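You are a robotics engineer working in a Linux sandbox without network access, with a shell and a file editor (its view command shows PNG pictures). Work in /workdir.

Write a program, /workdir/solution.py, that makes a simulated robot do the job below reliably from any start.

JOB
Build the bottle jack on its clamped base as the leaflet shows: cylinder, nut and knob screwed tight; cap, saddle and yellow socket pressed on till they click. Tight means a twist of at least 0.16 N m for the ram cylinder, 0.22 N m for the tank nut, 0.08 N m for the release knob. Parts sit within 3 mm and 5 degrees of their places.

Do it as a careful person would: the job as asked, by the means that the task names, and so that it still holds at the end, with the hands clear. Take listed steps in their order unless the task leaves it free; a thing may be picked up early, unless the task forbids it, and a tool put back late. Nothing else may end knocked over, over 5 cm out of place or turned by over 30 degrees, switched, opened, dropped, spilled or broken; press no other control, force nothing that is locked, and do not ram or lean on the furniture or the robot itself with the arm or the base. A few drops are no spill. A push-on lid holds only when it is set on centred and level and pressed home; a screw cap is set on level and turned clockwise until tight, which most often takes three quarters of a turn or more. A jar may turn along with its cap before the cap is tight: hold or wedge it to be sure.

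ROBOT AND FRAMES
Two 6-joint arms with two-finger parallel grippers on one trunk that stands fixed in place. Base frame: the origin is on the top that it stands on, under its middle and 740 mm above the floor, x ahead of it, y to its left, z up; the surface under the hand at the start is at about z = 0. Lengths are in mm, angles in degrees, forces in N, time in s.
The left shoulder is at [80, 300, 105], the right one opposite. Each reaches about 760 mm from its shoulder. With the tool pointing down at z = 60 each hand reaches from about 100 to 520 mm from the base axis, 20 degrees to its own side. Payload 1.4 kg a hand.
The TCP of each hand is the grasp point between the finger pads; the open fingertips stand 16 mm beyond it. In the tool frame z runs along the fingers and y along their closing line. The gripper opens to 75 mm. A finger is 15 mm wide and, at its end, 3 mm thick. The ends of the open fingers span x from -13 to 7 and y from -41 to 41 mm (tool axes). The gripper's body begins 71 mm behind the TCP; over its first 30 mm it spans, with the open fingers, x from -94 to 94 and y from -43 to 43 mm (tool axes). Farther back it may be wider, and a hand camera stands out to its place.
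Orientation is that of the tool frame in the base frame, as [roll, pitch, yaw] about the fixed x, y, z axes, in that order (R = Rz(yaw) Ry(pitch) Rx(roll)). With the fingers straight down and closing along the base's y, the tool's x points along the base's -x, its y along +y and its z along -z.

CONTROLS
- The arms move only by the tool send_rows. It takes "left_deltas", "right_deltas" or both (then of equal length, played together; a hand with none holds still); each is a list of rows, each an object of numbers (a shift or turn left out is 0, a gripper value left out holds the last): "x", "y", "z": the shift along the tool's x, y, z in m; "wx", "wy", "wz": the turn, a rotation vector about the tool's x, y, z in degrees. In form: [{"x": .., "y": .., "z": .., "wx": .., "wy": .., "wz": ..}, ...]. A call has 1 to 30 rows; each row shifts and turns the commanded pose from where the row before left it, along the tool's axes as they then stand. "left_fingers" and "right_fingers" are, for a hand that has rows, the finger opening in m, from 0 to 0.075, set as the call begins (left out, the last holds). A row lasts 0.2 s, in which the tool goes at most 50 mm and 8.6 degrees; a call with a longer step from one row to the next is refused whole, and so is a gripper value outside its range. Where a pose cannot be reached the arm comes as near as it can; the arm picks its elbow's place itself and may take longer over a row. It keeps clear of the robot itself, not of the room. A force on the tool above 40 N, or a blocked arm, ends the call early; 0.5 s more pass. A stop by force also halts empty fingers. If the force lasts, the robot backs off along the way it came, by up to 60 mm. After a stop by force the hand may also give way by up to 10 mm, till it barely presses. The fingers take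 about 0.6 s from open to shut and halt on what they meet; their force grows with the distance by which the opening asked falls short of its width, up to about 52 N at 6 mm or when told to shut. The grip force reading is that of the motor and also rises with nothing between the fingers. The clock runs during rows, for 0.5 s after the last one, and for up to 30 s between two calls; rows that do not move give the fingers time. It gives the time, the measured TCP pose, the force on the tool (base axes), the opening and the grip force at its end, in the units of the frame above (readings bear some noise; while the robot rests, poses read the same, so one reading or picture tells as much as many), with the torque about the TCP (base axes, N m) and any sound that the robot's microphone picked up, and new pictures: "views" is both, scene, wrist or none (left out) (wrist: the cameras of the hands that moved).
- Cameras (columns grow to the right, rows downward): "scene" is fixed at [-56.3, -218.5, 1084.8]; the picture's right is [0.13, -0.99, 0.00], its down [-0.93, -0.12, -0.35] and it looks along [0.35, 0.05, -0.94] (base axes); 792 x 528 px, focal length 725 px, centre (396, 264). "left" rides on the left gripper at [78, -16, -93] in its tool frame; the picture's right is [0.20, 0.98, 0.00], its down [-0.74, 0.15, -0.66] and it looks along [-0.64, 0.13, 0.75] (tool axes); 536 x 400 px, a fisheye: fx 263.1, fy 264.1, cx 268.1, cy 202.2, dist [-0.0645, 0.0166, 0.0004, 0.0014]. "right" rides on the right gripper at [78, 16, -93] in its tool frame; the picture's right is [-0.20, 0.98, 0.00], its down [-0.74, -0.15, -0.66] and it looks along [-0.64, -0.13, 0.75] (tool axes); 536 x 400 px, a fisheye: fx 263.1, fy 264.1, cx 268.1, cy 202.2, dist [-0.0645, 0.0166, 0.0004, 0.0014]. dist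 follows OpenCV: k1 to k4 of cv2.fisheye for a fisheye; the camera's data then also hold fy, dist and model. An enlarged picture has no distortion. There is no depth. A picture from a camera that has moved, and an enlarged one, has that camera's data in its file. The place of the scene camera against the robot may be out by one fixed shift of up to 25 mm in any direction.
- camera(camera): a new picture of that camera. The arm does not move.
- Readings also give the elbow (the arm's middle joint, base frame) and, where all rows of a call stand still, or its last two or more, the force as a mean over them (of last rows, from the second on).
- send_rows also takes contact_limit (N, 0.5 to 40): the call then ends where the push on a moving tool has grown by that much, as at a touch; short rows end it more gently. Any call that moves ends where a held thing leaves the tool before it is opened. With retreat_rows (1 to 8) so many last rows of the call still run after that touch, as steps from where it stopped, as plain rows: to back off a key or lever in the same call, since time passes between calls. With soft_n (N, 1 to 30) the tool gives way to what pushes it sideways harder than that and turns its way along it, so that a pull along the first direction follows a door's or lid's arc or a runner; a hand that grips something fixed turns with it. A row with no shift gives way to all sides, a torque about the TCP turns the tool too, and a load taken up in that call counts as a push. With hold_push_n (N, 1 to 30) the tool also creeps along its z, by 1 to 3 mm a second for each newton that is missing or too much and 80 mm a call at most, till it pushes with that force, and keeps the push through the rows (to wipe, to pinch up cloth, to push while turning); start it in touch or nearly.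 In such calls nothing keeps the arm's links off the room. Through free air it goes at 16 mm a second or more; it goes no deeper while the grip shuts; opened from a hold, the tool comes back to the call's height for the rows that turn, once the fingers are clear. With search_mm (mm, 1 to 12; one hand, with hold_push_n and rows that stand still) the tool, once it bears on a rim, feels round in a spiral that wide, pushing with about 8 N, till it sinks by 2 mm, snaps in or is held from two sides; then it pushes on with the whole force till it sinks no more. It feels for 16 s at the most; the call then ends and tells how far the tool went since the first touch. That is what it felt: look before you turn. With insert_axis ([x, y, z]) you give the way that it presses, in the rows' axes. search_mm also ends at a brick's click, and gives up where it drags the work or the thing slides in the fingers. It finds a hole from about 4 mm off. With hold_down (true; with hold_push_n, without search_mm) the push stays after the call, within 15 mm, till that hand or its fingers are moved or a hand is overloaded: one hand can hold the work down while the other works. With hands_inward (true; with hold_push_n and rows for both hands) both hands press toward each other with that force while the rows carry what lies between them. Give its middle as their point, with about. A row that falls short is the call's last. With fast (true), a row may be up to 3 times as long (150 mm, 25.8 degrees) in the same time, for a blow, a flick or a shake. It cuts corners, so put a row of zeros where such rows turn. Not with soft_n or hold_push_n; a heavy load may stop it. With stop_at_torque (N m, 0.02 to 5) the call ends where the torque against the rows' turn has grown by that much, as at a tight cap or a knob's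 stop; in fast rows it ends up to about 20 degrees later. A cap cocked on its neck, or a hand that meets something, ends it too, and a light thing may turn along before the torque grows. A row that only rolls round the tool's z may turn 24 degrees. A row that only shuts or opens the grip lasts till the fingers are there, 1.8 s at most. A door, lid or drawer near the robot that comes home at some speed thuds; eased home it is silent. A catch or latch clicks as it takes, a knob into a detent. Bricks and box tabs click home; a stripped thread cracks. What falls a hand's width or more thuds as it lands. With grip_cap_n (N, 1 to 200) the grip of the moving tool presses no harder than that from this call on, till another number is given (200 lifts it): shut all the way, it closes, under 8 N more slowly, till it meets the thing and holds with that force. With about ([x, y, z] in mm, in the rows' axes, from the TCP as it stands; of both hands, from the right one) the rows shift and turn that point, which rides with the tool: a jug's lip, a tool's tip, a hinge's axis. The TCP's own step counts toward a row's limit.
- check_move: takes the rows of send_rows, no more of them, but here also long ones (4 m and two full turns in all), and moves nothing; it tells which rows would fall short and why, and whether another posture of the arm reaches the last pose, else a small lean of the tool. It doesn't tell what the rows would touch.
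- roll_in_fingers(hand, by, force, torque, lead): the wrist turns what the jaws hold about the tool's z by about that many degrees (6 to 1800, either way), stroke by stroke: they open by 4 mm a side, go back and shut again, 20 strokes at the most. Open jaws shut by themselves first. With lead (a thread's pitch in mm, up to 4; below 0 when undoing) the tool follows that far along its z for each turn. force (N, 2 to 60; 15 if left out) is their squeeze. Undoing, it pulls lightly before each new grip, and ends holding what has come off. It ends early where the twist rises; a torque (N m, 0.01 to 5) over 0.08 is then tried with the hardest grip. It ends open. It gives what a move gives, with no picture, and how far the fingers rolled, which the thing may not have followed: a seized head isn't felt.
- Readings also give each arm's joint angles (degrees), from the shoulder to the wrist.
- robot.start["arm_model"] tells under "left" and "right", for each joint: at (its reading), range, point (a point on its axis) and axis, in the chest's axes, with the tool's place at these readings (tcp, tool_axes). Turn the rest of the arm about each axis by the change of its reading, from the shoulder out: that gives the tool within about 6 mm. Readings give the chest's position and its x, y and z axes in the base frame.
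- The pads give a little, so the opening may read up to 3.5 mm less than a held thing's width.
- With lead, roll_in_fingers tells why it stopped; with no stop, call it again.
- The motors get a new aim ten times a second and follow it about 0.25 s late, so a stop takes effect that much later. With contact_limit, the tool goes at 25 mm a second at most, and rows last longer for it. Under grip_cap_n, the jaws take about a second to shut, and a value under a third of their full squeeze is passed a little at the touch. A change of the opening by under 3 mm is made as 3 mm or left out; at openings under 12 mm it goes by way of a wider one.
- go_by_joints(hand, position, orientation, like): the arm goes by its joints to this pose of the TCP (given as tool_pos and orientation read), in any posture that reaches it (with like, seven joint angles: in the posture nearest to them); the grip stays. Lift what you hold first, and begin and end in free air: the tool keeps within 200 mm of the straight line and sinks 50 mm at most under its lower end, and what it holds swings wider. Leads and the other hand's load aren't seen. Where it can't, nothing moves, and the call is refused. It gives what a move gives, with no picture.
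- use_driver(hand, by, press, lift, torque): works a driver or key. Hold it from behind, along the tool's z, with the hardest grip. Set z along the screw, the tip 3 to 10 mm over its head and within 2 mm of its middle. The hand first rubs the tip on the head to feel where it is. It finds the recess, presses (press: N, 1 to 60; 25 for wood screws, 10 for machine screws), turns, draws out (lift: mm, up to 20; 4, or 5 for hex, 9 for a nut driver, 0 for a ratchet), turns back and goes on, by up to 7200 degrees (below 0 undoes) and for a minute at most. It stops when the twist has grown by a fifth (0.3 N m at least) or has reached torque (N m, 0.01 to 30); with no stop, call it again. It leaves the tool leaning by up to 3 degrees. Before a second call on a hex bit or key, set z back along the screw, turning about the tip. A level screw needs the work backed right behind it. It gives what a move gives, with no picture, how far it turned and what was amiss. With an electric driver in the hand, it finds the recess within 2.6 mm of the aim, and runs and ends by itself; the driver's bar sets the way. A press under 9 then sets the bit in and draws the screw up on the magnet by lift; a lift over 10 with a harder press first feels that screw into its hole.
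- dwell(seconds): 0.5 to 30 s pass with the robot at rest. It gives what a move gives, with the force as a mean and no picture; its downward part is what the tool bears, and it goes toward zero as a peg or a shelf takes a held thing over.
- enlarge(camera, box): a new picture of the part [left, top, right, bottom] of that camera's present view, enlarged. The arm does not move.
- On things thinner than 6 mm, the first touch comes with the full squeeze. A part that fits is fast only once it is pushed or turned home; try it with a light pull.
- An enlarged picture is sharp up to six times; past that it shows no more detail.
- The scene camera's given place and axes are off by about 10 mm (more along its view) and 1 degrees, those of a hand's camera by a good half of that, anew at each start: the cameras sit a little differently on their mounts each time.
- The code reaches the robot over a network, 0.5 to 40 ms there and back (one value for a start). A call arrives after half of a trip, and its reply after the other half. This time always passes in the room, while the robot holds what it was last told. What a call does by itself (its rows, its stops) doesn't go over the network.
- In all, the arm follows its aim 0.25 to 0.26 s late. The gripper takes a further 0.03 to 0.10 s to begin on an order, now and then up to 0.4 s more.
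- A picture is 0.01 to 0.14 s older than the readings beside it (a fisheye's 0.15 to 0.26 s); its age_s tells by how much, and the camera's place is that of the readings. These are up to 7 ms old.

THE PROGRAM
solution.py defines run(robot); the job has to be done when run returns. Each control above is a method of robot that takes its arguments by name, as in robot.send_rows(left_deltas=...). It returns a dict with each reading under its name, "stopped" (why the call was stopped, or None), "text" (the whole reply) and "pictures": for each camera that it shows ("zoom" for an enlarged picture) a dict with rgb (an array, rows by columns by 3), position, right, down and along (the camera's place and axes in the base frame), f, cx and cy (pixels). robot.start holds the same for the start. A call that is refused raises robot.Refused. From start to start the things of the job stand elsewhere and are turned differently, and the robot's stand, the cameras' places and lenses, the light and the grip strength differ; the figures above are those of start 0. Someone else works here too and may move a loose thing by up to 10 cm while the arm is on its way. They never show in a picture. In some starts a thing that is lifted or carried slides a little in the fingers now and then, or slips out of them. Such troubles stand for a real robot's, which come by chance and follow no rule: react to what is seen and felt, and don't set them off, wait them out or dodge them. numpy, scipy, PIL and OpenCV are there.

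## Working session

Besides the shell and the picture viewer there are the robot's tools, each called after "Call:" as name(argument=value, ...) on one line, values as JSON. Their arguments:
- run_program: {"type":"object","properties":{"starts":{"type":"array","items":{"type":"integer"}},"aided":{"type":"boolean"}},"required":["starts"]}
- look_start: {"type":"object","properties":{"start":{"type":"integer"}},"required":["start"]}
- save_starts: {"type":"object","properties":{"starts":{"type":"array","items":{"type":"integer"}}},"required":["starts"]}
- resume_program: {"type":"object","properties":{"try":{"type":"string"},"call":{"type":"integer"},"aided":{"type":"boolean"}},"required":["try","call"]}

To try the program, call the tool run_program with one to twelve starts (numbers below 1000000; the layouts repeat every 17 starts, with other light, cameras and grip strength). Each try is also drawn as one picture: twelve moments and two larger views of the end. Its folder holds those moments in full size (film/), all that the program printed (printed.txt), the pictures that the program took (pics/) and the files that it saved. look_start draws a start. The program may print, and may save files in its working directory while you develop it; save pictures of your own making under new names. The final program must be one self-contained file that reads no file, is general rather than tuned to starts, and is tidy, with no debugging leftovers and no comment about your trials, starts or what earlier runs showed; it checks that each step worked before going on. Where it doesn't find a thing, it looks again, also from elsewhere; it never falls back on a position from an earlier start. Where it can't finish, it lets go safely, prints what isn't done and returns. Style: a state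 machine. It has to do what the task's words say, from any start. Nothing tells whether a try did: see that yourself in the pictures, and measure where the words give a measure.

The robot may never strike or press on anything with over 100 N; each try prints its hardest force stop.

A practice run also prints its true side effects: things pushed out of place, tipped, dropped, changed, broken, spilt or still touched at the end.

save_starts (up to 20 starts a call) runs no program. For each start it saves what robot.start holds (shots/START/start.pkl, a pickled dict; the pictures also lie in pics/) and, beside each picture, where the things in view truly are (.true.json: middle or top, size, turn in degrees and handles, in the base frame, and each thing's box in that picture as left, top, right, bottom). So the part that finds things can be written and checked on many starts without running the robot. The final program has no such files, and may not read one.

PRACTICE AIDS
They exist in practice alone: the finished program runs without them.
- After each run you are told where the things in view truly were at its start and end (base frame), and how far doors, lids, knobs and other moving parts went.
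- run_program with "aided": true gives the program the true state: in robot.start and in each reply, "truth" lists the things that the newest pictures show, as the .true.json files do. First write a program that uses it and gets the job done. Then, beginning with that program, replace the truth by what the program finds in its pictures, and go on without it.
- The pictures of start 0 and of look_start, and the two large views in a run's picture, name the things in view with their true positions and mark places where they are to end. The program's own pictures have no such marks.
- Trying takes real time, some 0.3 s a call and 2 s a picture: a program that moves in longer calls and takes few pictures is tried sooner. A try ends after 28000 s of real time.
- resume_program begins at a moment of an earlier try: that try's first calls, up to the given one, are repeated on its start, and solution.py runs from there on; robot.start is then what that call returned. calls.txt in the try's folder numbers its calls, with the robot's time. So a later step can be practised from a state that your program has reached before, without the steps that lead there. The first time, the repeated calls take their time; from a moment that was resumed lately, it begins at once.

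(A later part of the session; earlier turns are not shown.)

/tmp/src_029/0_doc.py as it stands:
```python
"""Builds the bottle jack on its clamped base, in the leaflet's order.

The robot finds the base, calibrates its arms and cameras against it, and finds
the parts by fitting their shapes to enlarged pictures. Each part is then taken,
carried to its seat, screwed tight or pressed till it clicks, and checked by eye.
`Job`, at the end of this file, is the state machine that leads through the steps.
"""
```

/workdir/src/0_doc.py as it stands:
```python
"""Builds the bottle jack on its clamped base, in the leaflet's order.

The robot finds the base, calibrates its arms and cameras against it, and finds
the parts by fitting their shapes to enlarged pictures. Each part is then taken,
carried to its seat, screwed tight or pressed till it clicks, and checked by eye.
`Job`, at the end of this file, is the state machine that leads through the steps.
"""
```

Call:
run_program(starts=[124,126,128,131,132,134,135,136,138,139,140,146])

```text
start 124: the program ran to its end; ended at 1633 s after 1030 calls; force stops 0; side effects: none; picture: runs/031_start124/film.png
truly, at the start (base frame, mm): tank seal middle [364.0, -352.0, 14.0], turned -59.0 degrees; jack ram middle [353.0, 250.0, 77.0], turned -119.0 degrees; oil tank middle [297.0, 393.0, 50.0], turned -1.0 degrees; pump plunger middle [303.0, 278.0, 36.0], turned -119.0 degrees; overload valve cap middle [443.0, -42.0, 8.0], turned -165.0 degrees; release knob middle [520.0, -167.0, 17.0], turned -141.0 degrees; ram cylinder middle [332.0, -125.0, 56.0], turned 90.0 degrees; tank nut middle [248.0, 67.0, 12.0], turned 152.0 degrees; jack saddle middle [266.0, -14.0, 8.0], turned 71.0 degrees;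 handle socket middle [157.0, -188.0, 16.0], turned 109.0 degrees; tube rack middle [359.0, 246.0, 13.0], turned -119.0 degrees; seal rest middle [364.0, -352.0, 6.0], turned -59.0 degrees; valve stand middle [430.0, -200.0, 11.0], turned -90.0 degrees; leaflet middle [661.0, -202.0, 133.0], turned -92.0 degrees
truly, at the end (base frame, mm): tank seal middle [374.0, 35.0, 20.0], turned 105.0 degrees; jack ram middle [374.0, 36.0, 89.0], turned -150.0 degrees; oil tank middle [374.0, 36.0, 72.0], turned -74.0 degrees; pump plunger middle [372.0, -56.0, 54.0], turned -165.0 degrees; overload valve cap middle [408.0, -14.0, 32.0], turned -90.0 degrees; release knob middle [334.0, -14.0, 39.0], turned -155.0 degrees; tank nut middle [374.0, 36.0, 133.0], turned 160.0 degrees; jack saddle middle [374.0, 36.0, 160.0], turned 101.0 degrees; handle socket middle [379.0, -56.0, 90.0], turned -89.0 degrees; seal rest middle [364.0, -352.0, 6.0], turned -59.0 degrees; tube rack middle [359.0, 246.0, 13.0], turned -119.0 degrees
take: stopped in row 6 (left hand): the held thing left the tool; the commanded pose is now the measured one
The jack is built.

start 126: the program ran to its end; ended at 1938 s after 1134 calls; force stops 1, the hardest at 40 N; side effects: none; picture: runs/031_start126/film.png
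truly, at the start (base frame, mm): tank seal middle [248.0, -266.0, 14.0], turned -71.0 degrees; jack ram middle [398.0, 215.0, 77.0], turned -106.0 degrees; oil tank middle [264.0, 346.0, 50.0], turned -97.0 degrees; pump plunger middle [342.0, 231.0, 36.0], turned -106.0 degrees; overload valve cap middle [138.0, -107.0, 8.0], turned 178.0 degrees; release knob middle [140.0, -55.0, 17.0], turned 75.0 degrees; ram cylinder middle [445.0, 31.0, 56.0], turned -154.0 degrees; tank nut middle [210.0, 183.0, 12.0], turned -89.0 degrees; jack saddle middle [305.0, -145.0, 8.0], turned -178.0 degrees; handle socket middle [20.0, -138.0, 16.0], turned -17.0 degrees; tube rack middle [405.0, 213.0, 13.0], turned -106.0 degrees; leaflet middle [534.0, -219.0, 133.0], turned -91.0 degrees; valve stand middle [380.0, -150.0, 11.0], turned -90.0 degrees; seal rest middle [248.0, -266.0, 6.0], turned -71.0 degrees
truly, at the end (base frame, mm): tank seal middle [324.0, 86.0, 20.0], turned -30.0 degrees; jack ram middle [324.0, 86.0, 89.0], turned -135.0 degrees; oil tank middle [324.0, 86.0, 72.0], turned -98.0 degrees; pump plunger middle [322.0, -6.0, 54.0], turned -135.0 degrees; release knob middle [284.0, 36.0, 39.0], turned 60.0 degrees; ram cylinder middle [324.0, 86.0, 74.0], turned -124.0 degrees; tank nut middle [324.0, 86.0, 133.0], turned 10.0 degrees; jack saddle middle [324.0, 86.0, 160.0], turned -148.0 degrees; handle socket middle [328.0, -6.0, 90.0], turned -90.0 degrees; seal rest middle [248.0, -266.0, 6.0], turned -71.0 degrees
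take: the knob is not where it was
take: stopped in row 4 (right hand): the force on the tool passed its limit at 40 N (the readings are from after the stop); the commanded pose is now the measured one
take: out of reach, approached as far as the arm can: row 3 (row 3: the arm would meet the robot's body; short by 5.0 mm and 0.0 degrees)
The jack is built.

start 128: the program ran to its end; ended at 1622 s after 964 calls; force stops 0; side effects: none; picture: runs/031_start128/film.png
truly, at the start (base frame, mm): tank seal middle [161.0, -93.0, 14.0], turned -105.0 degrees; jack ram middle [372.0, 432.0, 77.0], turned -105.0 degrees; oil tank middle [368.0, 593.0, 50.0], turned 179.0 degrees; pump plunger middle [316.0, 447.0, 36.0], turned -105.0 degrees; overload valve cap middle [324.0, -54.0, 8.0], turned 33.0 degrees; release knob middle [164.0, 88.0, 17.0], turned 28.0 degrees; ram cylinder middle [535.0, 213.0, 56.0], turned -154.0 degrees; tank nut middle [526.0, 304.0, 12.0], turned 122.0 degrees; jack saddle middle [337.0, 44.0, 8.0], turned 3.0 degrees; handle socket middle [325.0, -228.0, 16.0], turned -116.0 degrees; leaflet middle [592.0, -185.0, 133.0], turned -94.0 degrees; tube rack middle [379.0, 430.0, 13.0], turned -105.0 degrees; valve stand middle [430.0, 0.0, 11.0], turned -90.0 degrees; seal rest middle [161.0, -93.0, 6.0], turned -105.0 degrees
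truly, at the end (base frame, mm): jack ram middle [374.0, 236.0, 89.0], turned -135.0 degrees; oil tank middle [375.0, 236.0, 72.0], turned 119.0 degrees; pump plunger middle [372.0, 144.0, 54.0], turned -165.0 degrees; overload valve cap middle [408.0, 186.0, 32.0], turned 167.0 degrees; release knob middle [334.0, 186.0, 39.0], turned 73.0 degrees; ram cylinder middle [374.0, 236.0, 74.0], turned -125.0 degrees; tank nut middle [374.0, 236.0, 133.0], turned 70.0 degrees; jack saddle middle [374.0, 236.0, 160.0], turned 93.0 degrees; handle socket middle [379.0, 144.0, 90.0], turned -90.0 degrees; tube rack middle [379.0, 430.0, 13.0], turned -105.0 degrees
survey: out of reach, approached as far as the arm can: row 25 (row 25: the arm would meet the other arm; short by 20.0 mm and 2.0 degrees)
take: the nut is not where it was
The jack is built.

start 131: the program ran to its end; ended at 1509 s after 930 calls; force stops 0; side effects: none; picture: runs/031_start131/film.png
truly, at the start (base frame, mm): tank seal middle [277.0, -324.0, 14.0], turned -86.0 degrees; jack ram middle [282.0, 139.0, 77.0], turned -73.0 degrees; oil tank middle [184.0, -58.0, 50.0], turned -169.0 degrees; pump plunger middle [226.0, 122.0, 36.0], turned -73.0 degrees; overload valve cap middle [440.0, -374.0, 8.0], turned 158.0 degrees; release knob middle [406.0, -420.0, 17.0], turned -67.0 degrees; ram cylinder middle [403.0, 20.0, 56.0], turned -36.0 degrees; tank nut middle [509.0, 217.0, 12.0], turned 94.0 degrees; jack saddle middle [247.0, -237.0, 8.0], turned -118.0 degrees; handle socket middle [477.0, -69.0, 16.0], turned -112.0 degrees; valve stand middle [380.0, -300.0, 11.0], turned -90.0 degrees; seal rest middle [277.0, -324.0, 6.0], turned -86.0 degrees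; tube rack middle [288.0, 142.0, 13.0], turned -73.0 degrees; leaflet middle [593.0, -401.0, 133.0], turned -86.0 degrees
truly, at the end (base frame, mm): jack ram middle [324.0, -64.0, 89.0], turned -90.0 degrees; overload valve cap middle [358.0, -114.0, 32.0], turned -81.0 degrees; ram cylinder middle [324.0, -64.0, 74.0], turned -20.0 degrees; tank nut middle [324.0, -64.0, 133.0], turned 41.0 degrees; handle socket middle [329.0, -156.0, 90.0], turned -90.0 degrees; seal rest middle [277.0, -324.0, 6.0], turned -86.0 degrees; valve stand middle [380.0, -300.0, 11.0], turned -90.0 degrees; tube rack middle [288.0, 142.0, 13.0], turned -72.0 degrees
The jack is built.

start 132: the program ran to its end; ended at 1555 s after 954 calls; force stops 0; side effects: none; picture: runs/031_start132/film.png
truly, at the start (base frame, mm): tank seal middle [227.0, -352.0, 14.0], turned -60.0 degrees; jack ram middle [304.0, 145.0, 77.0], turned -85.0 degrees; oil tank middle [91.0, 55.0, 50.0], turned 160.0 degrees; pump plunger middle [246.0, 140.0, 36.0], turned -85.0 degrees; overload valve cap middle [213.0, 1.0, 8.0], turned 83.0 degrees; release knob middle [234.0, -215.0, 17.0], turned 53.0 degrees; ram cylinder middle [294.0, 333.0, 56.0], turned 96.0 degrees; tank nut middle [565.0, 202.0, 12.0], turned -168.0 degrees; jack saddle middle [428.0, 16.0, 8.0], turned 66.0 degrees; handle socket middle [248.0, -470.0, 16.0], turned 71.0 degrees; valve stand middle [380.0, -250.0, 11.0], turned -90.0 degrees; leaflet middle [592.0, -312.0, 133.0], turned -94.0 degrees; tube rack middle [311.0, 146.0, 13.0], turned -85.0 degrees; seal rest middle [227.0, -352.0, 6.0], turned -60.0 degrees
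truly, at the end (base frame, mm): tank seal middle [323.0, -14.0, 20.0], turned 44.0 degrees; jack ram middle [324.0, -14.0, 89.0], turned -106.0 degrees; oil tank middle [325.0, -14.0, 72.0], turned 133.0 degrees; pump plunger middle [322.0, -106.0, 54.0], turned -120.0 degrees; overload valve cap middle [358.0, -64.0, 32.0], turned 70.0 degrees; release knob middle [284.0, -64.0, 39.0], turned 53.0 degrees; ram cylinder middle [324.0, -14.0, 74.0], turned 67.0 degrees; tank nut middle [324.0, -14.0, 133.0], turned 176.0 degrees; jack saddle middle [324.0, -14.0, 160.0], turned 19.0 degrees; handle socket middle [329.0, -106.0, 90.0], turned -89.0 degrees; seal rest middle [227.0, -352.0, 6.0], turned -60.0 degrees
carry: stopped in row 6 (left hand): the held thing left the tool; the commanded pose is now the measured one
The jack is built.

start 134: the program ran to its end; ended at 1661 s after 1006 calls; force stops 0; side effects: none; picture: runs/031_start134/film.png
truly, at the start (base frame, mm): tank seal middle [330.0, -296.0, 14.0], turned -102.0 degrees; jack ram middle [425.0, 219.0, 77.0], turned -76.0 degrees; oil tank middle [413.0, 422.0, 50.0], turned -31.0 degrees; pump plunger middle [368.0, 205.0, 36.0], turned -76.0 degrees; overload valve cap middle [361.0, -106.0, 8.0], turned -43.0 degrees; release knob middle [450.0, -106.0, 17.0], turned 6.0 degrees; ram cylinder middle [482.0, -50.0, 56.0], turned -94.0 degrees; tank nut middle [158.0, 332.0, 12.0], turned 29.0 degrees; handle socket middle [245.0, 91.0, 16.0], turned 172.0 degrees; tube rack middle [432.0, 220.0, 13.0], turned -76.0 degrees; seal rest middle [330.0, -296.0, 6.0], turned -102.0 degrees; valve stand middle [430.0, -200.0, 11.0], turned -90.0 degrees; leaflet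 middle [616.0, -364.0, 133.0], turned -89.0 degrees
truly, at the end (base frame, mm): tank seal middle [374.0, 36.0, 20.0], turned -60.0 degrees; jack ram middle [374.0, 36.0, 89.0], turned -107.0 degrees; oil tank middle [374.0, 36.0, 72.0], turned -91.0 degrees; pump plunger middle [372.0, -56.0, 54.0], turned -105.0 degrees; overload valve cap middle [408.0, -14.0, 32.0], turned 78.0 degrees; release knob middle [334.0, -14.0, 39.0], turned 142.0 degrees; ram cylinder middle [374.0, 36.0, 74.0], turned -34.0 degrees; tank nut middle [374.0, 36.0, 133.0], turned -109.0 degrees; jack saddle middle [374.0, 36.0, 160.0], turned -66.0 degrees; handle socket middle [378.0, -56.0, 90.0], turned -90.0 degrees; seal rest middle [330.0, -296.0, 6.0], turned -102.0 degrees
carry: the ram does not go onto its seat
The jack is built.

start 135: the program ran to its end; ended at 1456 s after 914 calls; force stops 0; side effects: none; picture: runs/031_start135/film.png
truly, at the start (base frame, mm): tank seal middle [336.0, -587.0, 14.0], turned -104.0 degrees; jack ram middle [464.0, -117.0, 77.0], turned -68.0 degrees; oil tank middle [132.0, -1.0, 50.0], turned -28.0 degrees; pump plunger middle [411.0, -139.0, 36.0], turned -68.0 degrees; overload valve cap middle [227.0, -358.0, 8.0], turned 155.0 degrees; release knob middle [477.0, -268.0, 17.0], turned -67.0 degrees; ram cylinder middle [174.0, -209.0, 56.0], turned 60.0 degrees; tank nut middle [230.0, -288.0, 12.0], turned 93.0 degrees; jack saddle middle [258.0, -482.0, 8.0], turned -162.0 degrees; handle socket middle [557.0, -295.0, 16.0], turned 52.0 degrees; tube rack middle [471.0, -114.0, 13.0], turned -68.0 degrees; valve stand middle [430.0, -500.0, 11.0], turned -90.0 degrees; seal rest middle [336.0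, -587.0, 6.0], turned -104.0 degrees; leaflet middle [588.0, -573.0, 133.0], turned -93.0 degrees
truly, at the end (base frame, mm): tank seal middle [374.0, -263.0, 20.0], turned 0.0 degrees; jack ram middle [374.0, -264.0, 89.0], turned -91.0 degrees; oil tank middle [374.0, -264.0, 72.0], turned -107.0 degrees; pump plunger middle [372.0, -356.0, 54.0], turned -105.0 degrees; overload valve cap middle [408.0, -314.0, 32.0], turned -100.0 degrees; release knob middle [334.0, -314.0, 39.0], turned -53.0 degrees; tank nut middle [374.0, -264.0, 133.0], turned 55.0 degrees; jack saddle middle [374.0, -264.0, 160.0], turned -133.0 degrees; handle socket middle [378.0, -356.0, 90.0], turned -90.0 degrees; seal rest middle [336.0, -586.0, 6.0], turned -104.0 degrees; valve stand middle [430.0, -500.0, 11.0], turned -90.0 degrees
The jack is built.

start 136: the program ran to its end; ended at 163 s after 94 calls; force stops 0; side effects: none; picture: runs/031_start136/film.png
truly, at the start (base frame, mm): tank seal middle [282.0, -246.0, 14.0], turned -81.0 degrees; jack ram middle [345.0, 170.0, 77.0], turned -59.0 degrees; oil tank middle [410.0, 345.0, 50.0], turned -23.0 degrees; pump plunger middle [295.0, 140.0, 36.0], turned -59.0 degrees; overload valve cap middle [285.0, -39.0, 8.0], turned 4.0 degrees; release knob middle [260.0, -119.0, 17.0], turned 131.0 degrees; ram cylinder middle [442.0, -23.0, 56.0], turned 68.0 degrees; tank nut middle [113.0, 35.0, 12.0], turned -74.0 degrees; jack saddle middle [210.0, -67.0, 8.0], turned 104.0 degrees; handle socket middle [484.0, 89.0, 16.0], turned -169.0 degrees; valve stand middle [430.0, -200.0, 11.0], turned -90.0 degrees; tube rack middle [351.0, 174.0, 13.0], turned -59.0 degrees; seal rest middle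 [282.0, -246.0, 6.0], turned -81.0 degrees; leaflet middle [599.0, -386.0, 133.0], turned -84.0 degrees
truly, at the end (base frame, mm): tank seal middle [282.0, -246.0, 14.0], turned -81.0 degrees; jack ram middle [345.0, 170.0, 77.0], turned -59.0 degrees; oil tank middle [410.0, 345.0, 50.0], turned -23.0 degrees; pump plunger middle [295.0, 140.0, 36.0], turned -59.0 degrees; overload valve cap middle [285.0, -39.0, 8.0], turned 4.0 degrees; release knob middle [260.0, -119.0, 17.0], turned 131.0 degrees; ram cylinder middle [442.0, -23.0, 56.0], turned 68.0 degrees; tank nut middle [113.0, 35.0, 12.0], turned -74.0 degrees; jack saddle middle [210.0, -67.0, 8.0], turned 104.0 degrees; handle socket middle [484.0, 89.0, 16.0], turned -169.0 degrees; tube rack middle [351.0, 174.0, 13.0], turned -59.0 degrees
survey: out of reach, approached as far as the arm can: row 1 (row 1: the arm would meet the other arm; short by 22.0 mm and 2.0 degrees)
survey: out of reach, approached as far as the arm can: row 1 (row 1: the arm would meet the other arm; short by 4.0 mm and 0.0 degrees)
survey: out of reach, approached as far as the arm can: row 1 (row 1: the arm would meet the other arm; short by 4.0 mm and 0.0 degrees)
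survey: out of reach, approached as far as the arm can: row 1 (row 1: the arm would meet the other arm; short by 5.0 mm and 0.0 degrees)
survey: out of reach, approached as far as the arm can: row 1 (row 1: the arm would meet the other arm; short by 5.0 mm and 0.0 degrees)
survey: out of reach, approached as far as the arm can: row 1 (row 1: the arm would meet the other arm; short by 4.0 mm and 0.0 degrees)
survey: out of reach, approached as far as the arm can: row 1 (row 1: the arm would meet the other arm; short by 6.0 mm and 0.0 degrees)
survey: out of reach, approached as far as the arm can: row 1 (row 1: the arm would meet the other arm; short by 5.0 mm and 0.0 degrees)
survey: out of reach, approached as far as the arm can: row 1 (row 1: the arm would meet the other arm; short by 5.0 mm and 0.0 degrees)
survey: out of reach, approached as far as the arm can: row 1 (row 1: the arm would meet the other arm; short by 5.0 mm and 0.0 degrees)
survey: out of reach, approached as far as the arm can: row 1 (row 1: the arm would meet the other arm; short by 5.0 mm and 0.0 degrees)
survey: out of reach, approached as far as the arm can: row 1 (row 1: the arm would meet the other arm; short by 4.0 mm and 0.0 degrees)
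out of reach, approached as far as the arm can: row 1 (row 1: the arm would meet the other arm; short by 5.0 mm and 0.0 degrees)
Not done: knob, cap, seal, cylinder, ram, tank, nut, saddle, plunger, socket

start 138: the program ran to its end; ended at 1468 s after 890 calls; force stops 0; side effects: none; picture: runs/031_start138/film.png
truly, at the start (base frame, mm): tank seal middle [327.0, -514.0, 14.0], turned -126.0 degrees; jack ram middle [404.0, -8.0, 77.0], turned -83.0 degrees; oil tank middle [140.0, -20.0, 50.0], turned -29.0 degrees; pump plunger middle [347.0, -15.0, 36.0], turned -83.0 degrees; overload valve cap middle [273.0, -151.0, 8.0], turned -21.0 degrees; release knob middle [233.0, -250.0, 17.0], turned 106.0 degrees; ram cylinder middle [409.0, 101.0, 56.0], turned 14.0 degrees; tank nut middle [331.0, 147.0, 12.0], turned 109.0 degrees; jack saddle middle [120.0, -479.0, 8.0], turned 13.0 degrees; handle socket middle [304.0, -382.0, 16.0], turned 128.0 degrees; valve stand middle [430.0, -400.0, 11.0], turned -90.0 degrees; leaflet middle [591.0, -453.0, 133.0], turned -93.0 degrees; seal rest middle [327.0, -514.0, 6.0], turned -126.0 degrees; tube rack middle [411.0, -7.0, 13.0], turned -83.0 degrees
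truly, at the end (base frame, mm): tank seal middle [375.0, -163.0, 20.0], turned 0.0 degrees; jack ram middle [374.0, -164.0, 89.0], turned -90.0 degrees; oil tank middle [375.0, -164.0, 72.0], turned -88.0 degrees; pump plunger middle [372.0, -256.0, 54.0], turned -120.0 degrees; overload valve cap middle [408.0, -214.0, 32.0], turned -5.0 degrees; release knob middle [334.0, -214.0, 39.0], turned 166.0 degrees; ram cylinder middle [374.0, -164.0, 74.0], turned 14.0 degrees; tank nut middle [374.0, -164.0, 133.0], turned 129.0 degrees; jack saddle middle [374.0, -164.0, 160.0], turned 74.0 degrees; handle socket middle [378.0, -256.0, 90.0], turned -90.0 degrees; seal rest middle [327.0, -514.0, 6.0], turned -126.0 degrees; valve stand middle [430.0, -400.0, 11.0], turned -90.0 degrees
The jack is built.

start 139: the program ran to its end; ended at 1471 s after 905 calls; force stops 0; side effects: none; picture: runs/031_start139/film.png
truly, at the start (base frame, mm): tank seal middle [209.0, -428.0, 14.0], turned -124.0 degrees; jack ram middle [387.0, 88.0, 77.0], turned -91.0 degrees; oil tank middle [301.0, 1.0, 50.0], turned 170.0 degrees; pump plunger middle [329.0, 89.0, 36.0], turned -91.0 degrees; overload valve cap middle [257.0, -355.0, 8.0], turned 101.0 degrees; release knob middle [354.0, -286.0, 17.0], turned 87.0 degrees; ram cylinder middle [277.0, -180.0, 56.0], turned -13.0 degrees; tank nut middle [625.0, 129.0, 12.0], turned 20.0 degrees; jack saddle middle [492.0, -68.0, 8.0], turned -70.0 degrees; handle socket middle [220.0, -274.0, 16.0], turned -16.0 degrees; valve stand middle [430.0, -300.0, 11.0], turned -90.0 degrees; tube rack middle [394.0, 87.0, 13.0], turned -91.0 degrees; leaflet middle [614.0, -405.0, 133.0], turned -85.0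 degrees; seal rest middle [209.0, -428.0, 6.0], turned -124.0 degrees
truly, at the end (base frame, mm): tank seal middle [374.0, -64.0, 20.0], turned 30.0 degrees; jack ram middle [374.0, -64.0, 89.0], turned -106.0 degrees; oil tank middle [374.0, -64.0, 72.0], turned 155.0 degrees; pump plunger middle [372.0, -156.0, 54.0], turned -120.0 degrees; overload valve cap middle [408.0, -114.0, 32.0], turned 147.0 degrees; release knob middle [334.0, -114.0, 39.0], turned 135.0 degrees; tank nut middle [374.0, -64.0, 133.0], turned 54.0 degrees; jack saddle middle [374.0, -64.0, 160.0], turned -114.0 degrees; handle socket middle [378.0, -156.0, 90.0], turned -90.0 degrees; seal rest middle [209.0, -428.0, 6.0], turned -124.0 degrees
The jack is built.

start 140: the program ran to its end; ended at 1461 s after 890 calls; force stops 0; side effects: none; picture: runs/031_start140/film.png
truly, at the start (base frame, mm): tank seal middle [169.0, -168.0, 14.0], turned -93.0 degrees; jack ram middle [399.0, 313.0, 77.0], turned -91.0 degrees; oil tank middle [161.0, 176.0, 50.0], turned -74.0 degrees; pump plunger middle [341.0, 314.0, 36.0], turned -91.0 degrees; overload valve cap middle [476.0, 182.0, 8.0], turned 10.0 degrees; release knob middle [519.0, -110.0, 17.0], turned 119.0 degrees; ram cylinder middle [169.0, 437.0, 56.0], turned 34.0 degrees; tank nut middle [244.0, 327.0, 12.0], turned 95.0 degrees; jack saddle middle [264.0, -317.0, 8.0], turned 95.0 degrees; handle socket middle [305.0, -93.0, 16.0], turned 53.0 degrees; tube rack middle [406.0, 313.0, 13.0], turned -91.0 degrees; valve stand middle [430.0, -100.0, 11.0], turned -90.0 degrees; leaflet middle [659.0, -187.0, 133.0], turned -88.0 degrees; seal rest middle [169.0, -168.0, 6.0], turned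 -93.0 degrees
truly, at the end (base frame, mm): jack ram middle [374.0, 136.0, 89.0], turned -119.0 degrees; pump plunger middle [372.0, 44.0, 54.0], turned -134.0 degrees; overload valve cap middle [408.0, 86.0, 32.0], turned 55.0 degrees; release knob middle [334.0, 86.0, 39.0], turned -166.0 degrees; ram cylinder middle [374.0, 136.0, 74.0], turned 34.0 degrees; tank nut middle [374.0, 136.0, 133.0], turned 25.0 degrees; jack saddle middle [374.0, 136.0, 160.0], turned 169.0 degrees; handle socket middle [379.0, 43.0, 90.0], turned -90.0 degrees; tube rack middle [406.0, 313.0, 13.0], turned -91.0 degrees; seal rest middle [169.0, -168.0, 6.0], turned -93.0 degrees
The jack is built.

start 146: the program ran to its end; ended at 1549 s after 950 calls; force stops 0; side effects: none; picture: runs/031_start146/film.png
truly, at the start (base frame, mm): tank seal middle [238.0, -100.0, 14.0], turned -102.0 degrees; jack ram middle [359.0, 374.0, 77.0], turned -79.0 degrees; oil tank middle [508.0, 558.0, 50.0], turned -13.0 degrees; pump plunger middle [302.0, 363.0, 36.0], turned -79.0 degrees; overload valve cap middle [495.0, -42.0, 8.0], turned -68.0 degrees; release knob middle [271.0, 171.0, 17.0], turned -144.0 degrees; ram cylinder middle [207.0, 524.0, 56.0], turned 140.0 degrees; tank nut middle [173.0, 301.0, 12.0], turned -80.0 degrees; jack saddle middle [150.0, -11.0, 8.0], turned -149.0 degrees; handle socket middle [90.0, 128.0, 16.0], turned 96.0 degrees; tube rack middle [366.0, 375.0, 13.0], turned -79.0 degrees; seal rest middle [238.0, -100.0, 6.0], turned -102.0 degrees; valve stand middle [430.0, 0.0, 11.0], turned -90.0 degrees; leaflet middle [640.0, -80.0, 133.0], turned -85.0 degrees
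truly, at the end (base frame, mm): tank seal middle [374.0, 235.0, 20.0], turned -15.0 degrees; jack ram middle [374.0, 236.0, 89.0], turned -105.0 degrees; oil tank middle [375.0, 236.0, 72.0], turned -57.0 degrees; pump plunger middle [372.0, 144.0, 54.0], turned -120.0 degrees; overload valve cap middle [408.0, 186.0, 32.0], turned -52.0 degrees; release knob middle [334.0, 186.0, 39.0], turned -128.0 degrees; ram cylinder middle [374.0, 236.0, 74.0], turned 96.0 degrees; handle socket middle [378.0, 144.0, 90.0], turned -90.0 degrees; tube rack middle [366.0, 375.0, 13.0], turned -79.0 degrees
The jack is built.
```

```bash
cd /workdir; wc -l src/*.py; cat w/cfg.py; cat w/final.sh; cat w/mk.sh
```

```text
     7 src/0_doc.py
   100 src/a_geom.py
   179 src/b_shape.py
   280 src/c_pic.py
    86 src/d_kin.py
    99 src/e_models.py
   149 src/f_rig.py
   358 src/g_arm.py
   276 src/h_cell.py
   307 src/h_find.py
   300 src/i_plan.py
   248 src/k_work.py
   214 src/l_job.py
     3 src/z_run.py
  2606 total
RESUME=None
#!/bin/bash
cd /workdir; cat src/0_doc.py src/[a-z]_*.py | grep -v '# dev$' > solution.py; python3 -m py_compile solution.py; python3 -m pyflakes solution.py 2>/dev/null; wc -l solution.py
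#!/bin/bash
cd /workdir; (echo 'import os; os.environ["OPENBLAS_NUM_THREADS"]="1"'; cat src/[a-y]_*.py w/dev.py "$@") > solution.py; python3 -m py_compile solution.py
```

```bash
cd /workdir; cat src/g_arm.py
```

```text
# ---------------------------------------------------------------------------
# Room to move
# ---------------------------------------------------------------------------

class Setback(Exception):
    """A step did not work out; the state machine looks again and goes on."""


def hand_spheres(opening):
    """Spheres (x, y, z, r in the tool frame) that fill the fingers, the body and the camera."""
    finger = np.array([
        (4, 1.5, 14.3, 1.8), (-4, 1.5, 14.3, 1.8), (3.5, 2, 8, 2.4), (-3, 2, 8, 2.4), (-9.5, 2, 8, 2.4),
        (3, 2.8, 0, 3.1), (-6, 2.8, 0, 3.1), (-15.5, 2.8, 0, 3.1), (2, 3.8, -10, 4.1), (-11, 3.8, -10, 4.1),
        (-23.5, 3.8, -10, 4.1), (0, 6, -22, 6.3), (-17, 6, -22, 6.3), (-34, 6, -22, 6.3),
        (-2, 9, -36, 9.3), (-24, 9, -36, 9.3), (-47, 9, -36, 9.3),
        (-5, 12, -53, 14), (-30, 12, -53, 14), (-56, 12, -53, 14), (-81, 12, -56, 14)])
    finger = finger + (0, opening / 2, 0, 0)
    body = [(x, y, -73, 14) for x in (-8, -32, -56, -80) for y in (-31, -10, 10, 31)]
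    rest = [(-44, 0, -105, 31), (-82, 0, -93, 20), (-44, 0, -140, 31), (-44, 0, -172, 36),
            (85, 16, -104, 21), (85, -16, -104, 21), (45, 0, -110, 16), (10, 0, -114, 14)]
    return np.vstack([finger, finger * (1, -1, 1, 1), body, rest])


def part_spheres(name, T):
    """Points spread over a part's surface, as spheres."""
    rows = SHAPES[name].rows
    rims, axes = rows[rows[:, 6] == 0], rows[rows[:, 6] > 0]
    rims = rims[::len(rims) // 60 + 1]
    depth = np.minimum(axes[:, :3] - SHAPES[name].low, SHAPES[name].high - axes[:, :3]).min(1)
    axes = axes[depth > axes[:, 6] - 0.1][::4]
    return np.c_[apply(T, np.vstack([rims, axes])[:, :3]), np.r_[rims[:, 6], axes[:, 6]]]


def link_spheres(hand, q):
    """Spheres that fill an arm's links, from its foot to its wrist; q may be a stack."""
    q = np.radians(np.atleast_2d(q))
    out = np.stack([np.cos(q[:, 0]), np.sin(q[:, 0]), 0 * q[:, 0]], 1)

    def offset(angle, ahead, up):
        c, s = np.cos(angle)[:, None], np.sin(angle)[:, None]
        return out * (ahead * c + up * s) + EZ * (up * c - ahead * s)

    shoulder = ARM_FOOT[hand] + offset(0 * q[:, 0], 20, 105)
    elbow = shoulder + offset(q[:, 1], 0, 264)
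    knuckle, wrist = (elbow + offset(q[:, 1] + q[:, 2], ahead, 60) for ahead in (40, 245))
    pitch = q[:, 1:4].sum(1)
    spheres = [(ARM_FOOT[hand] + 35 * EZ + 0 * out, 42), (shoulder - 12 * out - 12 * EZ, 50)]
    spheres += [(shoulder + (elbow - shoulder) * t, 34) for t in (0.15, 0.32, 0.5, 0.68, 0.85)] + [(elbow, 62)]
    spheres += [(knuckle + (wrist - knuckle) * t, 38) for t in (0, 0.25, 0.5, 0.75, 1)]
    spheres += [(wrist + offset(pitch, 45, -35), 36), (wrist + offset(pitch, 70, -74), 38)]
    return np.stack([np.c_[centre, np.full(len(q), r)] for centre, r in spheres], 1)


MAST = np.array([(0, 0, 20, 52)] + [(-0.4 * z, 0, 70 + z, 30) for z in range(0, 500, 35)]
                + [(-190, 0, z, 35) for z in range(560, 760, 50)] + [(-130, y, 740, 70) for y in (-45, 45)])
PARKED = {"left": np.array([55.0, -25, -10, -8, 0, 0]), "right": np.array([-55.0, -25, -10, -8, 0, 0])}
WAYS_OUT = unit([(0, 0, -1), (-0.8, 0, -1), (1, 0, -0.25)])


def sphere_gaps(centres, radii, others):
    flat = centres.reshape(-1, 3)
    return (cdist(flat, others[:, :3]) - others[:, 3]).min(1).reshape(centres.shape[:-1]) - radii


def glide(A, B, step, turn=6.0):
    """Poses on the straight way from A to B, at most `step` mm and `turn` degrees apart."""
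    way = twist_between(A, B)
    n = max(1, math.ceil(norm(way[:3]) / step), math.ceil(norm(way[3:]) / turn))
    return [twisted(A, way * (k + 1) / n) for k in range(n)]


def explore(q0, q1, is_clear, chance):
    """Grow random paths from both ends till two of them can be joined; None if they never can."""
    trees = [[q0]], [[q1]]
    for k in range(500):
        near, far = trees[k % 2], trees[1 - k % 2]
        path = min((near[i] for i in chance.integers(len(near), size=2)), key=len)
        via = path[-1] + chance.normal((0, -0.4, -0.5, 0, 0, 0), (1, 0.8, 0.8, 1, 1.2, 1.6)) * 30 ** chance.uniform(0.2, 1)
        if joint_margin(via) > 2 and is_clear(path[-1], via):
            near.append(path + [via])
            for other in (far[-1], min(far, key=lambda other: norm(other[-1] - via))):
                if is_clear(via, other[-1]):
                    return (near[-1] + other[::-1])[::-1 if k % 2 else 1]
    return None


class Arm:
    """One arm: its readings, its true pose, and its moves."""

    def __init__(self, cell, hand):
        self.cell, self.hand = cell, hand
        self.play, self.load, self.berth = 0.0, 0.0, 20.0
        self.held, self.grip, self.width = None, None, 0.0
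        self.aim, self.q = self.reading(), joints_for(hand, self.reading())

    def value(self, key):
        return self.cell.reply[f"{self.hand}_{key}"]

    def reading(self):
        return reading_pose(self.cell.reply, self.hand)

    def note_reply(self):
        q = joints_for(self.hand, self.reading())
        self.play = float(np.clip(self.play - (q[0] - self.q[0]), -FIRST_JOINT_PLAY, FIRST_JOINT_PLAY))
        self.q = q

    def stance(self):
        return Stance(self.hand, self.q, self.play, self.load)

    def tool(self):
        return self.cell.rig.tool(self.stance())

    def joints(self, T):
        return self.cell.rig.joints(self.hand, T)

    def margin(self, T):
        return joint_margin(self.joints(T))

    def other(self):
        return self.cell.arms[HANDS[1 - HANDS.index(self.hand)]]

    def spheres(self):
        spheres = hand_spheres(self.value("gripper_width"))
        return spheres if self.held is None else np.vstack([spheres, part_spheres(self.held, self.grip)])

    def gaps(self, T, spheres, ignore=(), parked=False):
        """For each tool pose, the least gap of the arm and these tool spheres to the robot itself, and to all else.

        The other arm counts as it stands, or as it will stand once it is parked.
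        """
        links, other = link_spheres(self.hand, np.nan_to_num(self.joints(T))), self.other()
        hand = spheres[:, :3] @ T[:, :3, :3].transpose(0, 2, 1) + T[:, None, :3, 3]
        centres, radii = np.concatenate([hand, links[:, 4:, :3]], 1), np.r_[spheres[:, 3], links[0, 4:, 3]]
        own = np.linalg.norm(hand[:, :, None] - links[:, None, :7, :3], axis=3) - links[:, None, :7, 3]
        others = np.vstack([MAST, link_spheres(other.hand, PARKED[other.hand])[0] if parked else other.body()])
        to_robot = np.minimum((own.min(2) - spheres[:, 3]).min(1), sphere_gaps(centres, radii - 3, others).min(1))
        radii = radii + np.clip((radii - 6) * 0.35, 0, 8)
        gaps = (centres[..., 2] - radii) * np.where(radii > 5, 1, 4)
        for name, (shape, place, spare) in self.cell.obstacles().items():
            if name not in ignore:
                gaps = np.minimum(gaps, shape.distance(apply(inv(place), centres), radii + 30) - radii - spare)
        if self.cell.unknown_height():
            gaps = np.c_[gaps, hand[..., 2] - spheres[:, 3] + 10 - self.cell.unknown_height()]
        return to_robot, gaps.min(1)

    def clearance(self, T, spheres):
        to_robot, to_things = self.gaps(T, spheres)
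        return np.minimum(to_robot - self.berth, to_things)

    def is_allowed(self, T, opening):
        """Whether the robot, which keeps clear of itself, lets the hand go to a true pose with this opening."""
        if self.gaps(T[None], hand_spheres(opening), parked=True)[0][0] > self.berth + 8:
            return True
        self.other().park()
        if abs(self.value("gripper_width") - opening) > 3:
            self.jaws(opening)
        inward = unit(min((foot - T[:3, 3] * (1, 1, 0) for foot in ARM_FOOT.values()), key=norm))
        goal = joints_for(self.hand, self.reading_for(shifted(T, inward * self.berth / 4)))
        if joint_margin(goal) < 0:
            return False
        high = np.r_[goal[0], PARKED[self.hand][1:]]
        way = forward(self.hand, np.vstack([np.linspace(self.q, high, 9)[1:], np.linspace(high, goal, 13)[1:]]))
        text = self.cell.robot.check_move(**{self.hand + "_deltas": rows_along([self.aim, *way])})["text"]
        log("allowed?", goal, text[:200])  # dev
        return f"{len(way)} (row" not in text

    def room(self):
        return self.clearance(self.tool()[None], self.spheres())[0]

    def body(self):
        spheres = self.spheres()
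        spheres = spheres[spheres[:, 3] > 3]
        return np.vstack([link_spheres(self.hand, self.q)[0], np.c_[apply(self.tool(), spheres[:, :3]), spheres[:, 3] + 8]])

    # -- moves ---------------------------------------------------------------

    def send(self, aims=(), rest=2, fingers=None, **options):
        """Lead the arm's aim through these poses."""
        if fingers is not None:
            options[self.hand + "_fingers"] = float(np.clip(fingers, 0, 75)) / 1000
        aims = [self.aim, *aims]
        margins = joint_margin(joints_for(self.hand, np.array(aims)))
        if margins.min() < min(-2, margins[0] - 0.5):
            raise Setback("a pose is out of reach")
        aims[1:] = [T for A, B in zip(aims, aims[1:]) for T in glide(A, B, 48, 8.4)]
        rows, self.aim = rows_along(aims) + [{}] * rest, aims[-1]
        for k in range(0, len(rows), 30):
            reply = self.cell.call("send_rows", **{self.hand + "_deltas": rows[k:k + 30]}, **options)
            stopped = reply["stopped"] or "".join(re.findall(r"out of reach.*", reply["text"]))
            if stopped:
                self.aim = self.reading()
                self.berth = min(self.berth + 10 * ("would meet" in stopped), 50)
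                raise Setback(stopped)

    def reading_for(self, T):
        return self.cell.rig.reading_for(self.hand, T, self.play, self.load)

    def aim_for(self, T, press=0.0):
        """The aim that keeps the tool at a true pose while it bears its load and presses down with this force."""
        q = joints_for(self.hand, self.reading_for(T))
        if not np.isfinite(q).all():
            raise Setback("a pose is out of reach")
        return forward(self.hand, q + joint_leads(self.hand, q, (GRAVITY * self.load - press) * EZ))

    def lead(self):
        """How far the aim lies beyond where the soft joints have got to."""
        return twist_between(self.reading(), self.aim)

    def forget_lag(self, share):
        """Draw the aim on record toward what the readings imply, since the robot shifts its own aim when it grips."""
        press = self.push() - np.clip(self.push(), -FRICTION, FRICTION)
        self.aim = twisted(self.aim, share * twist_between(self.aim, self.aim_for(self.tool(), press)))

    def line(self, goal, step=20.0, lead=1.0, **options):
        """Go straight to a true tool pose, by at most `step` mm a row, keeping this share of the lag."""
        lag = twist_between(self.aim_for(self.tool()), self.aim)
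        self.send(glide(self.aim, twisted(self.aim_for(goal), lag * lead), step), **options)

    def press(self, T, force, **options):
        """Press down with a force on what holds the tool at this true pose."""
        self.send(glide(self.aim, self.aim_for(T, force), 6), **options)

    def relax(self):
        """Stop pressing on whatever the tool touches."""
        self.press(self.tool(), 0)

    def nudge(self, goal, point, **options):
        """Move so that a point riding with the tool gets to where the goal puts it; small turns are let be."""
        tool = self.tool()
        turn = twist_between(tool, goal)[3:]
        R = rot(turn * (norm(turn) > 0.7)) @ tool[:3, :3]
        self.line(pose(apply(goal, point) - R @ point, R), 6, **options)

    def settle(self, goal, tolerance=0.9, tries=6):
        """Work the joints' friction out of the tool's place, unless the tool comes down on something."""
        for _ in range(tries):
            if norm((goal - self.tool())[:3, 3] * (1, 1, 0.7)) < tolerance:
                break
            self.nudge(goal, np.zeros(3))
            if self.push() > FRICTION + 2:
                self.relax()
                break

    def push(self):
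        """The force with which the tool presses down."""
        force = self.cell.reply.get(self.hand + "_mean force") or self.value("ft_force")
        return force[2] + GRAVITY * self.load

    def twist(self, readings=1):
        """The torque with which the tool turns clockwise, seen from above."""
        values = [self.value("wrist_torque")[2]]
        values += [self.cell.call("dwell", seconds=0.5)[self.hand + "_wrist_torque"][2] for _ in range(readings - 1)]
        return float(np.mean(values))

    def jaws(self, opening, squeeze=200):
        """Move the fingers and give their opening. A part that rights itself in the grip may stop the call."""
        try:
            self.send(rest=3, fingers=opening, grip_cap_n=squeeze)
        except Setback:
            self.send(rest=3, fingers=opening, grip_cap_n=squeeze)
        return self.value("gripper_width")

    def grips(self, name):
        """Whether the fingers stand as far apart as this part is wide at its grip."""
        return -5 < self.value("gripper_width") - self.width < 2 + 5 * (name == "nut")

    def way_is_clear(self, q0, q1, spheres, ends, wanted):
        """Whether the joint-space line keeps the wanted gap, which may taper to that at the route's ends."""
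        n = int(np.abs((q1 - q0) * (1, 1, 1, 0.6, 0.5, 0.3)).max() / 2) + 2
        rig = self.cell.rig
        qs = np.linspace(*(rig.true_joints(Stance(self.hand, q, self.play, self.load)) for q in (q0, q1)), n)
        T = rig.foot(self.hand) @ forward(self.hand, qs)
        needed = np.min([gap - 1.5 + wanted / 230 * np.linalg.norm(T[:, :3, 3] - at, axis=1) for at, gap in ends], 0)
        return bool((self.clearance(T, spheres) > np.minimum(needed, wanted)).all())

    def route(self, goal):
        """Joint waypoints from here to a true tool pose, or None."""
        q0, q1, spheres = self.q, joints_for(self.hand, self.reading_for(goal)), self.spheres()
        if joint_margin(q1) < -0.5:
            return None
        T = np.array([self.tool(), goal])
        ends = list(zip(T[:, :3, 3], self.clearance(T, spheres)))

        def folded(q, by):
            back = np.clip(q[1] + 10, -0.4 * by, 0.6 * by)
            return np.clip(q - (0, back, by - back, 0, 0, 0), np.maximum(JOINT_LOW, (-999, -999, -56, -999, -999, -999)), JOINT_HIGH)

        lifts = (0, 10, 22, 36, 52) if self.held is None else (0, 4, 9, 15, 23, 36, 52)
        lifts = sorted(itertools.product(lifts, lifts), key=norm)
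        options = [[folded(q0, a)] * (a > 0) + [folded(q1, b)] * (b > 0) for a, b in lifts]
        high = [np.r_[q[0], -12, -22, -8, 0, q[5] / 2] for q in (q0, q1)]
        options += [[folded(q0, a)] + high + [folded(q1, b)] for a in (0, 15, 35) for b in (0, 15, 35)]
        known = {}
        for wanted in (28, 12):
            for vias in options:
                path = [q0] + vias + [q1]
                for a, b in zip(path, path[1:]):
                    key = wanted, a.tobytes(), b.tobytes()
                    if key not in known:
                        known[key] = self.way_is_clear(a, b, spheres, ends, wanted)
                    if not known[key]:
                        break
                else:
                    return path
        return explore(q0, q1, lambda a, b: self.way_is_clear(a, b, spheres, ends, 12), self.cell.chance)

    def travel(self, goal):
        """Go to a true tool pose by a way that is clear of everything known."""
        if self.room() < 0:
            self.withdraw()
        path = self.route(goal)
        if path is None:
            raise Setback("no clear way for the arm")
        self.follow(path)

    def follow(self, path):
        """Move through joint waypoints, easing off at each."""
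        stops, weight = [], GRAVITY * self.load * EZ
        for a, b in zip(path, path[1:]):
            fine = np.linspace(a, b, int(np.abs(b - a).max() * 3) + 2)
            poses = forward(self.hand, fine)
            shifts = np.linalg.norm(np.diff(poses[:, :3, 3], axis=0), axis=1)
            turns = np.degrees(np.linalg.norm(np.diff(poses[:, :3, :3], axis=0), axis=(1, 2)) / math.sqrt(2))
            effort = np.r_[0, np.cumsum(np.maximum(shifts / (40 if self.held is None else 24), turns / 7.4))]
            marks = np.linspace(0.4, effort[-1] - 0.3, math.ceil(effort[-1]) + 1) if effort[-1] > 1 else [effort[-1] / 2]
            stops += [*fine[np.searchsorted(effort, marks)], b]
        self.send([forward(self.hand, q + joint_leads(self.hand, q, weight)) for q in stops])
        self.forget_lag(0.3)

    def withdraw(self):
        """Draw the hand back from whatever it is close to, by the straight way that leaves most room."""
        tool, spheres, options = self.tool(), self.spheres(), []
        inward = unit((ARM_FOOT[self.hand] - tool[:3, 3]) * (1, 1, 0))
        for way in [tool[:3, :3] @ way for way in WAYS_OUT] + [EZ, unit(EZ + inward), unit(EZ - inward)]:
            poses = np.array([shifted(tool, way * reach) for reach in range(0, 130, 5)])
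            margins = self.margin(poses)
            poses = poses[np.minimum.accumulate(margins) >= min(1, margins[0])]
            gaps = self.clearance(poses, spheres)
            merits = np.minimum(gaps, 18) + 8 * np.minimum(np.minimum.accumulate(gaps), 3) - 0.1 * np.arange(len(poses))
            options.append((merits.max() + 4 * max(way[2], -way @ tool[:3, 2]), poses[merits.argmax()]))
        self.line(max(options, key=lambda option: option[0])[1], step=8, lead=0.5)

    def rise(self, height):
        """Lift the tool straight up to a height, leaning it outward where the wrist needs that."""
        poses = [self.reading()]
        while poses[-1][2, 3] < height:
            T = shifted(poses[-1], 12 * EZ)
            axis = np.cross(unit((T[:3, 3] - ARM_FOOT[self.hand]) * (1, 1, 0)), EZ)
            leaned = [twisted(T, np.r_[0, 0, 0, axis * lean]) for lean in range(9)]
            poses.append(next((T for T in leaned if joint_margin(joints_for(self.hand, T)) > 2), leaned[4]))
        self.send(poses[1:], 0)

    def park(self):
        """Fold the arm up on its own side, out of the other's way."""
        if np.abs(self.q - PARKED[self.hand]).max() > 8:
            self.travel(self.cell.rig.tool(Stance(self.hand, PARKED[self.hand])))
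```

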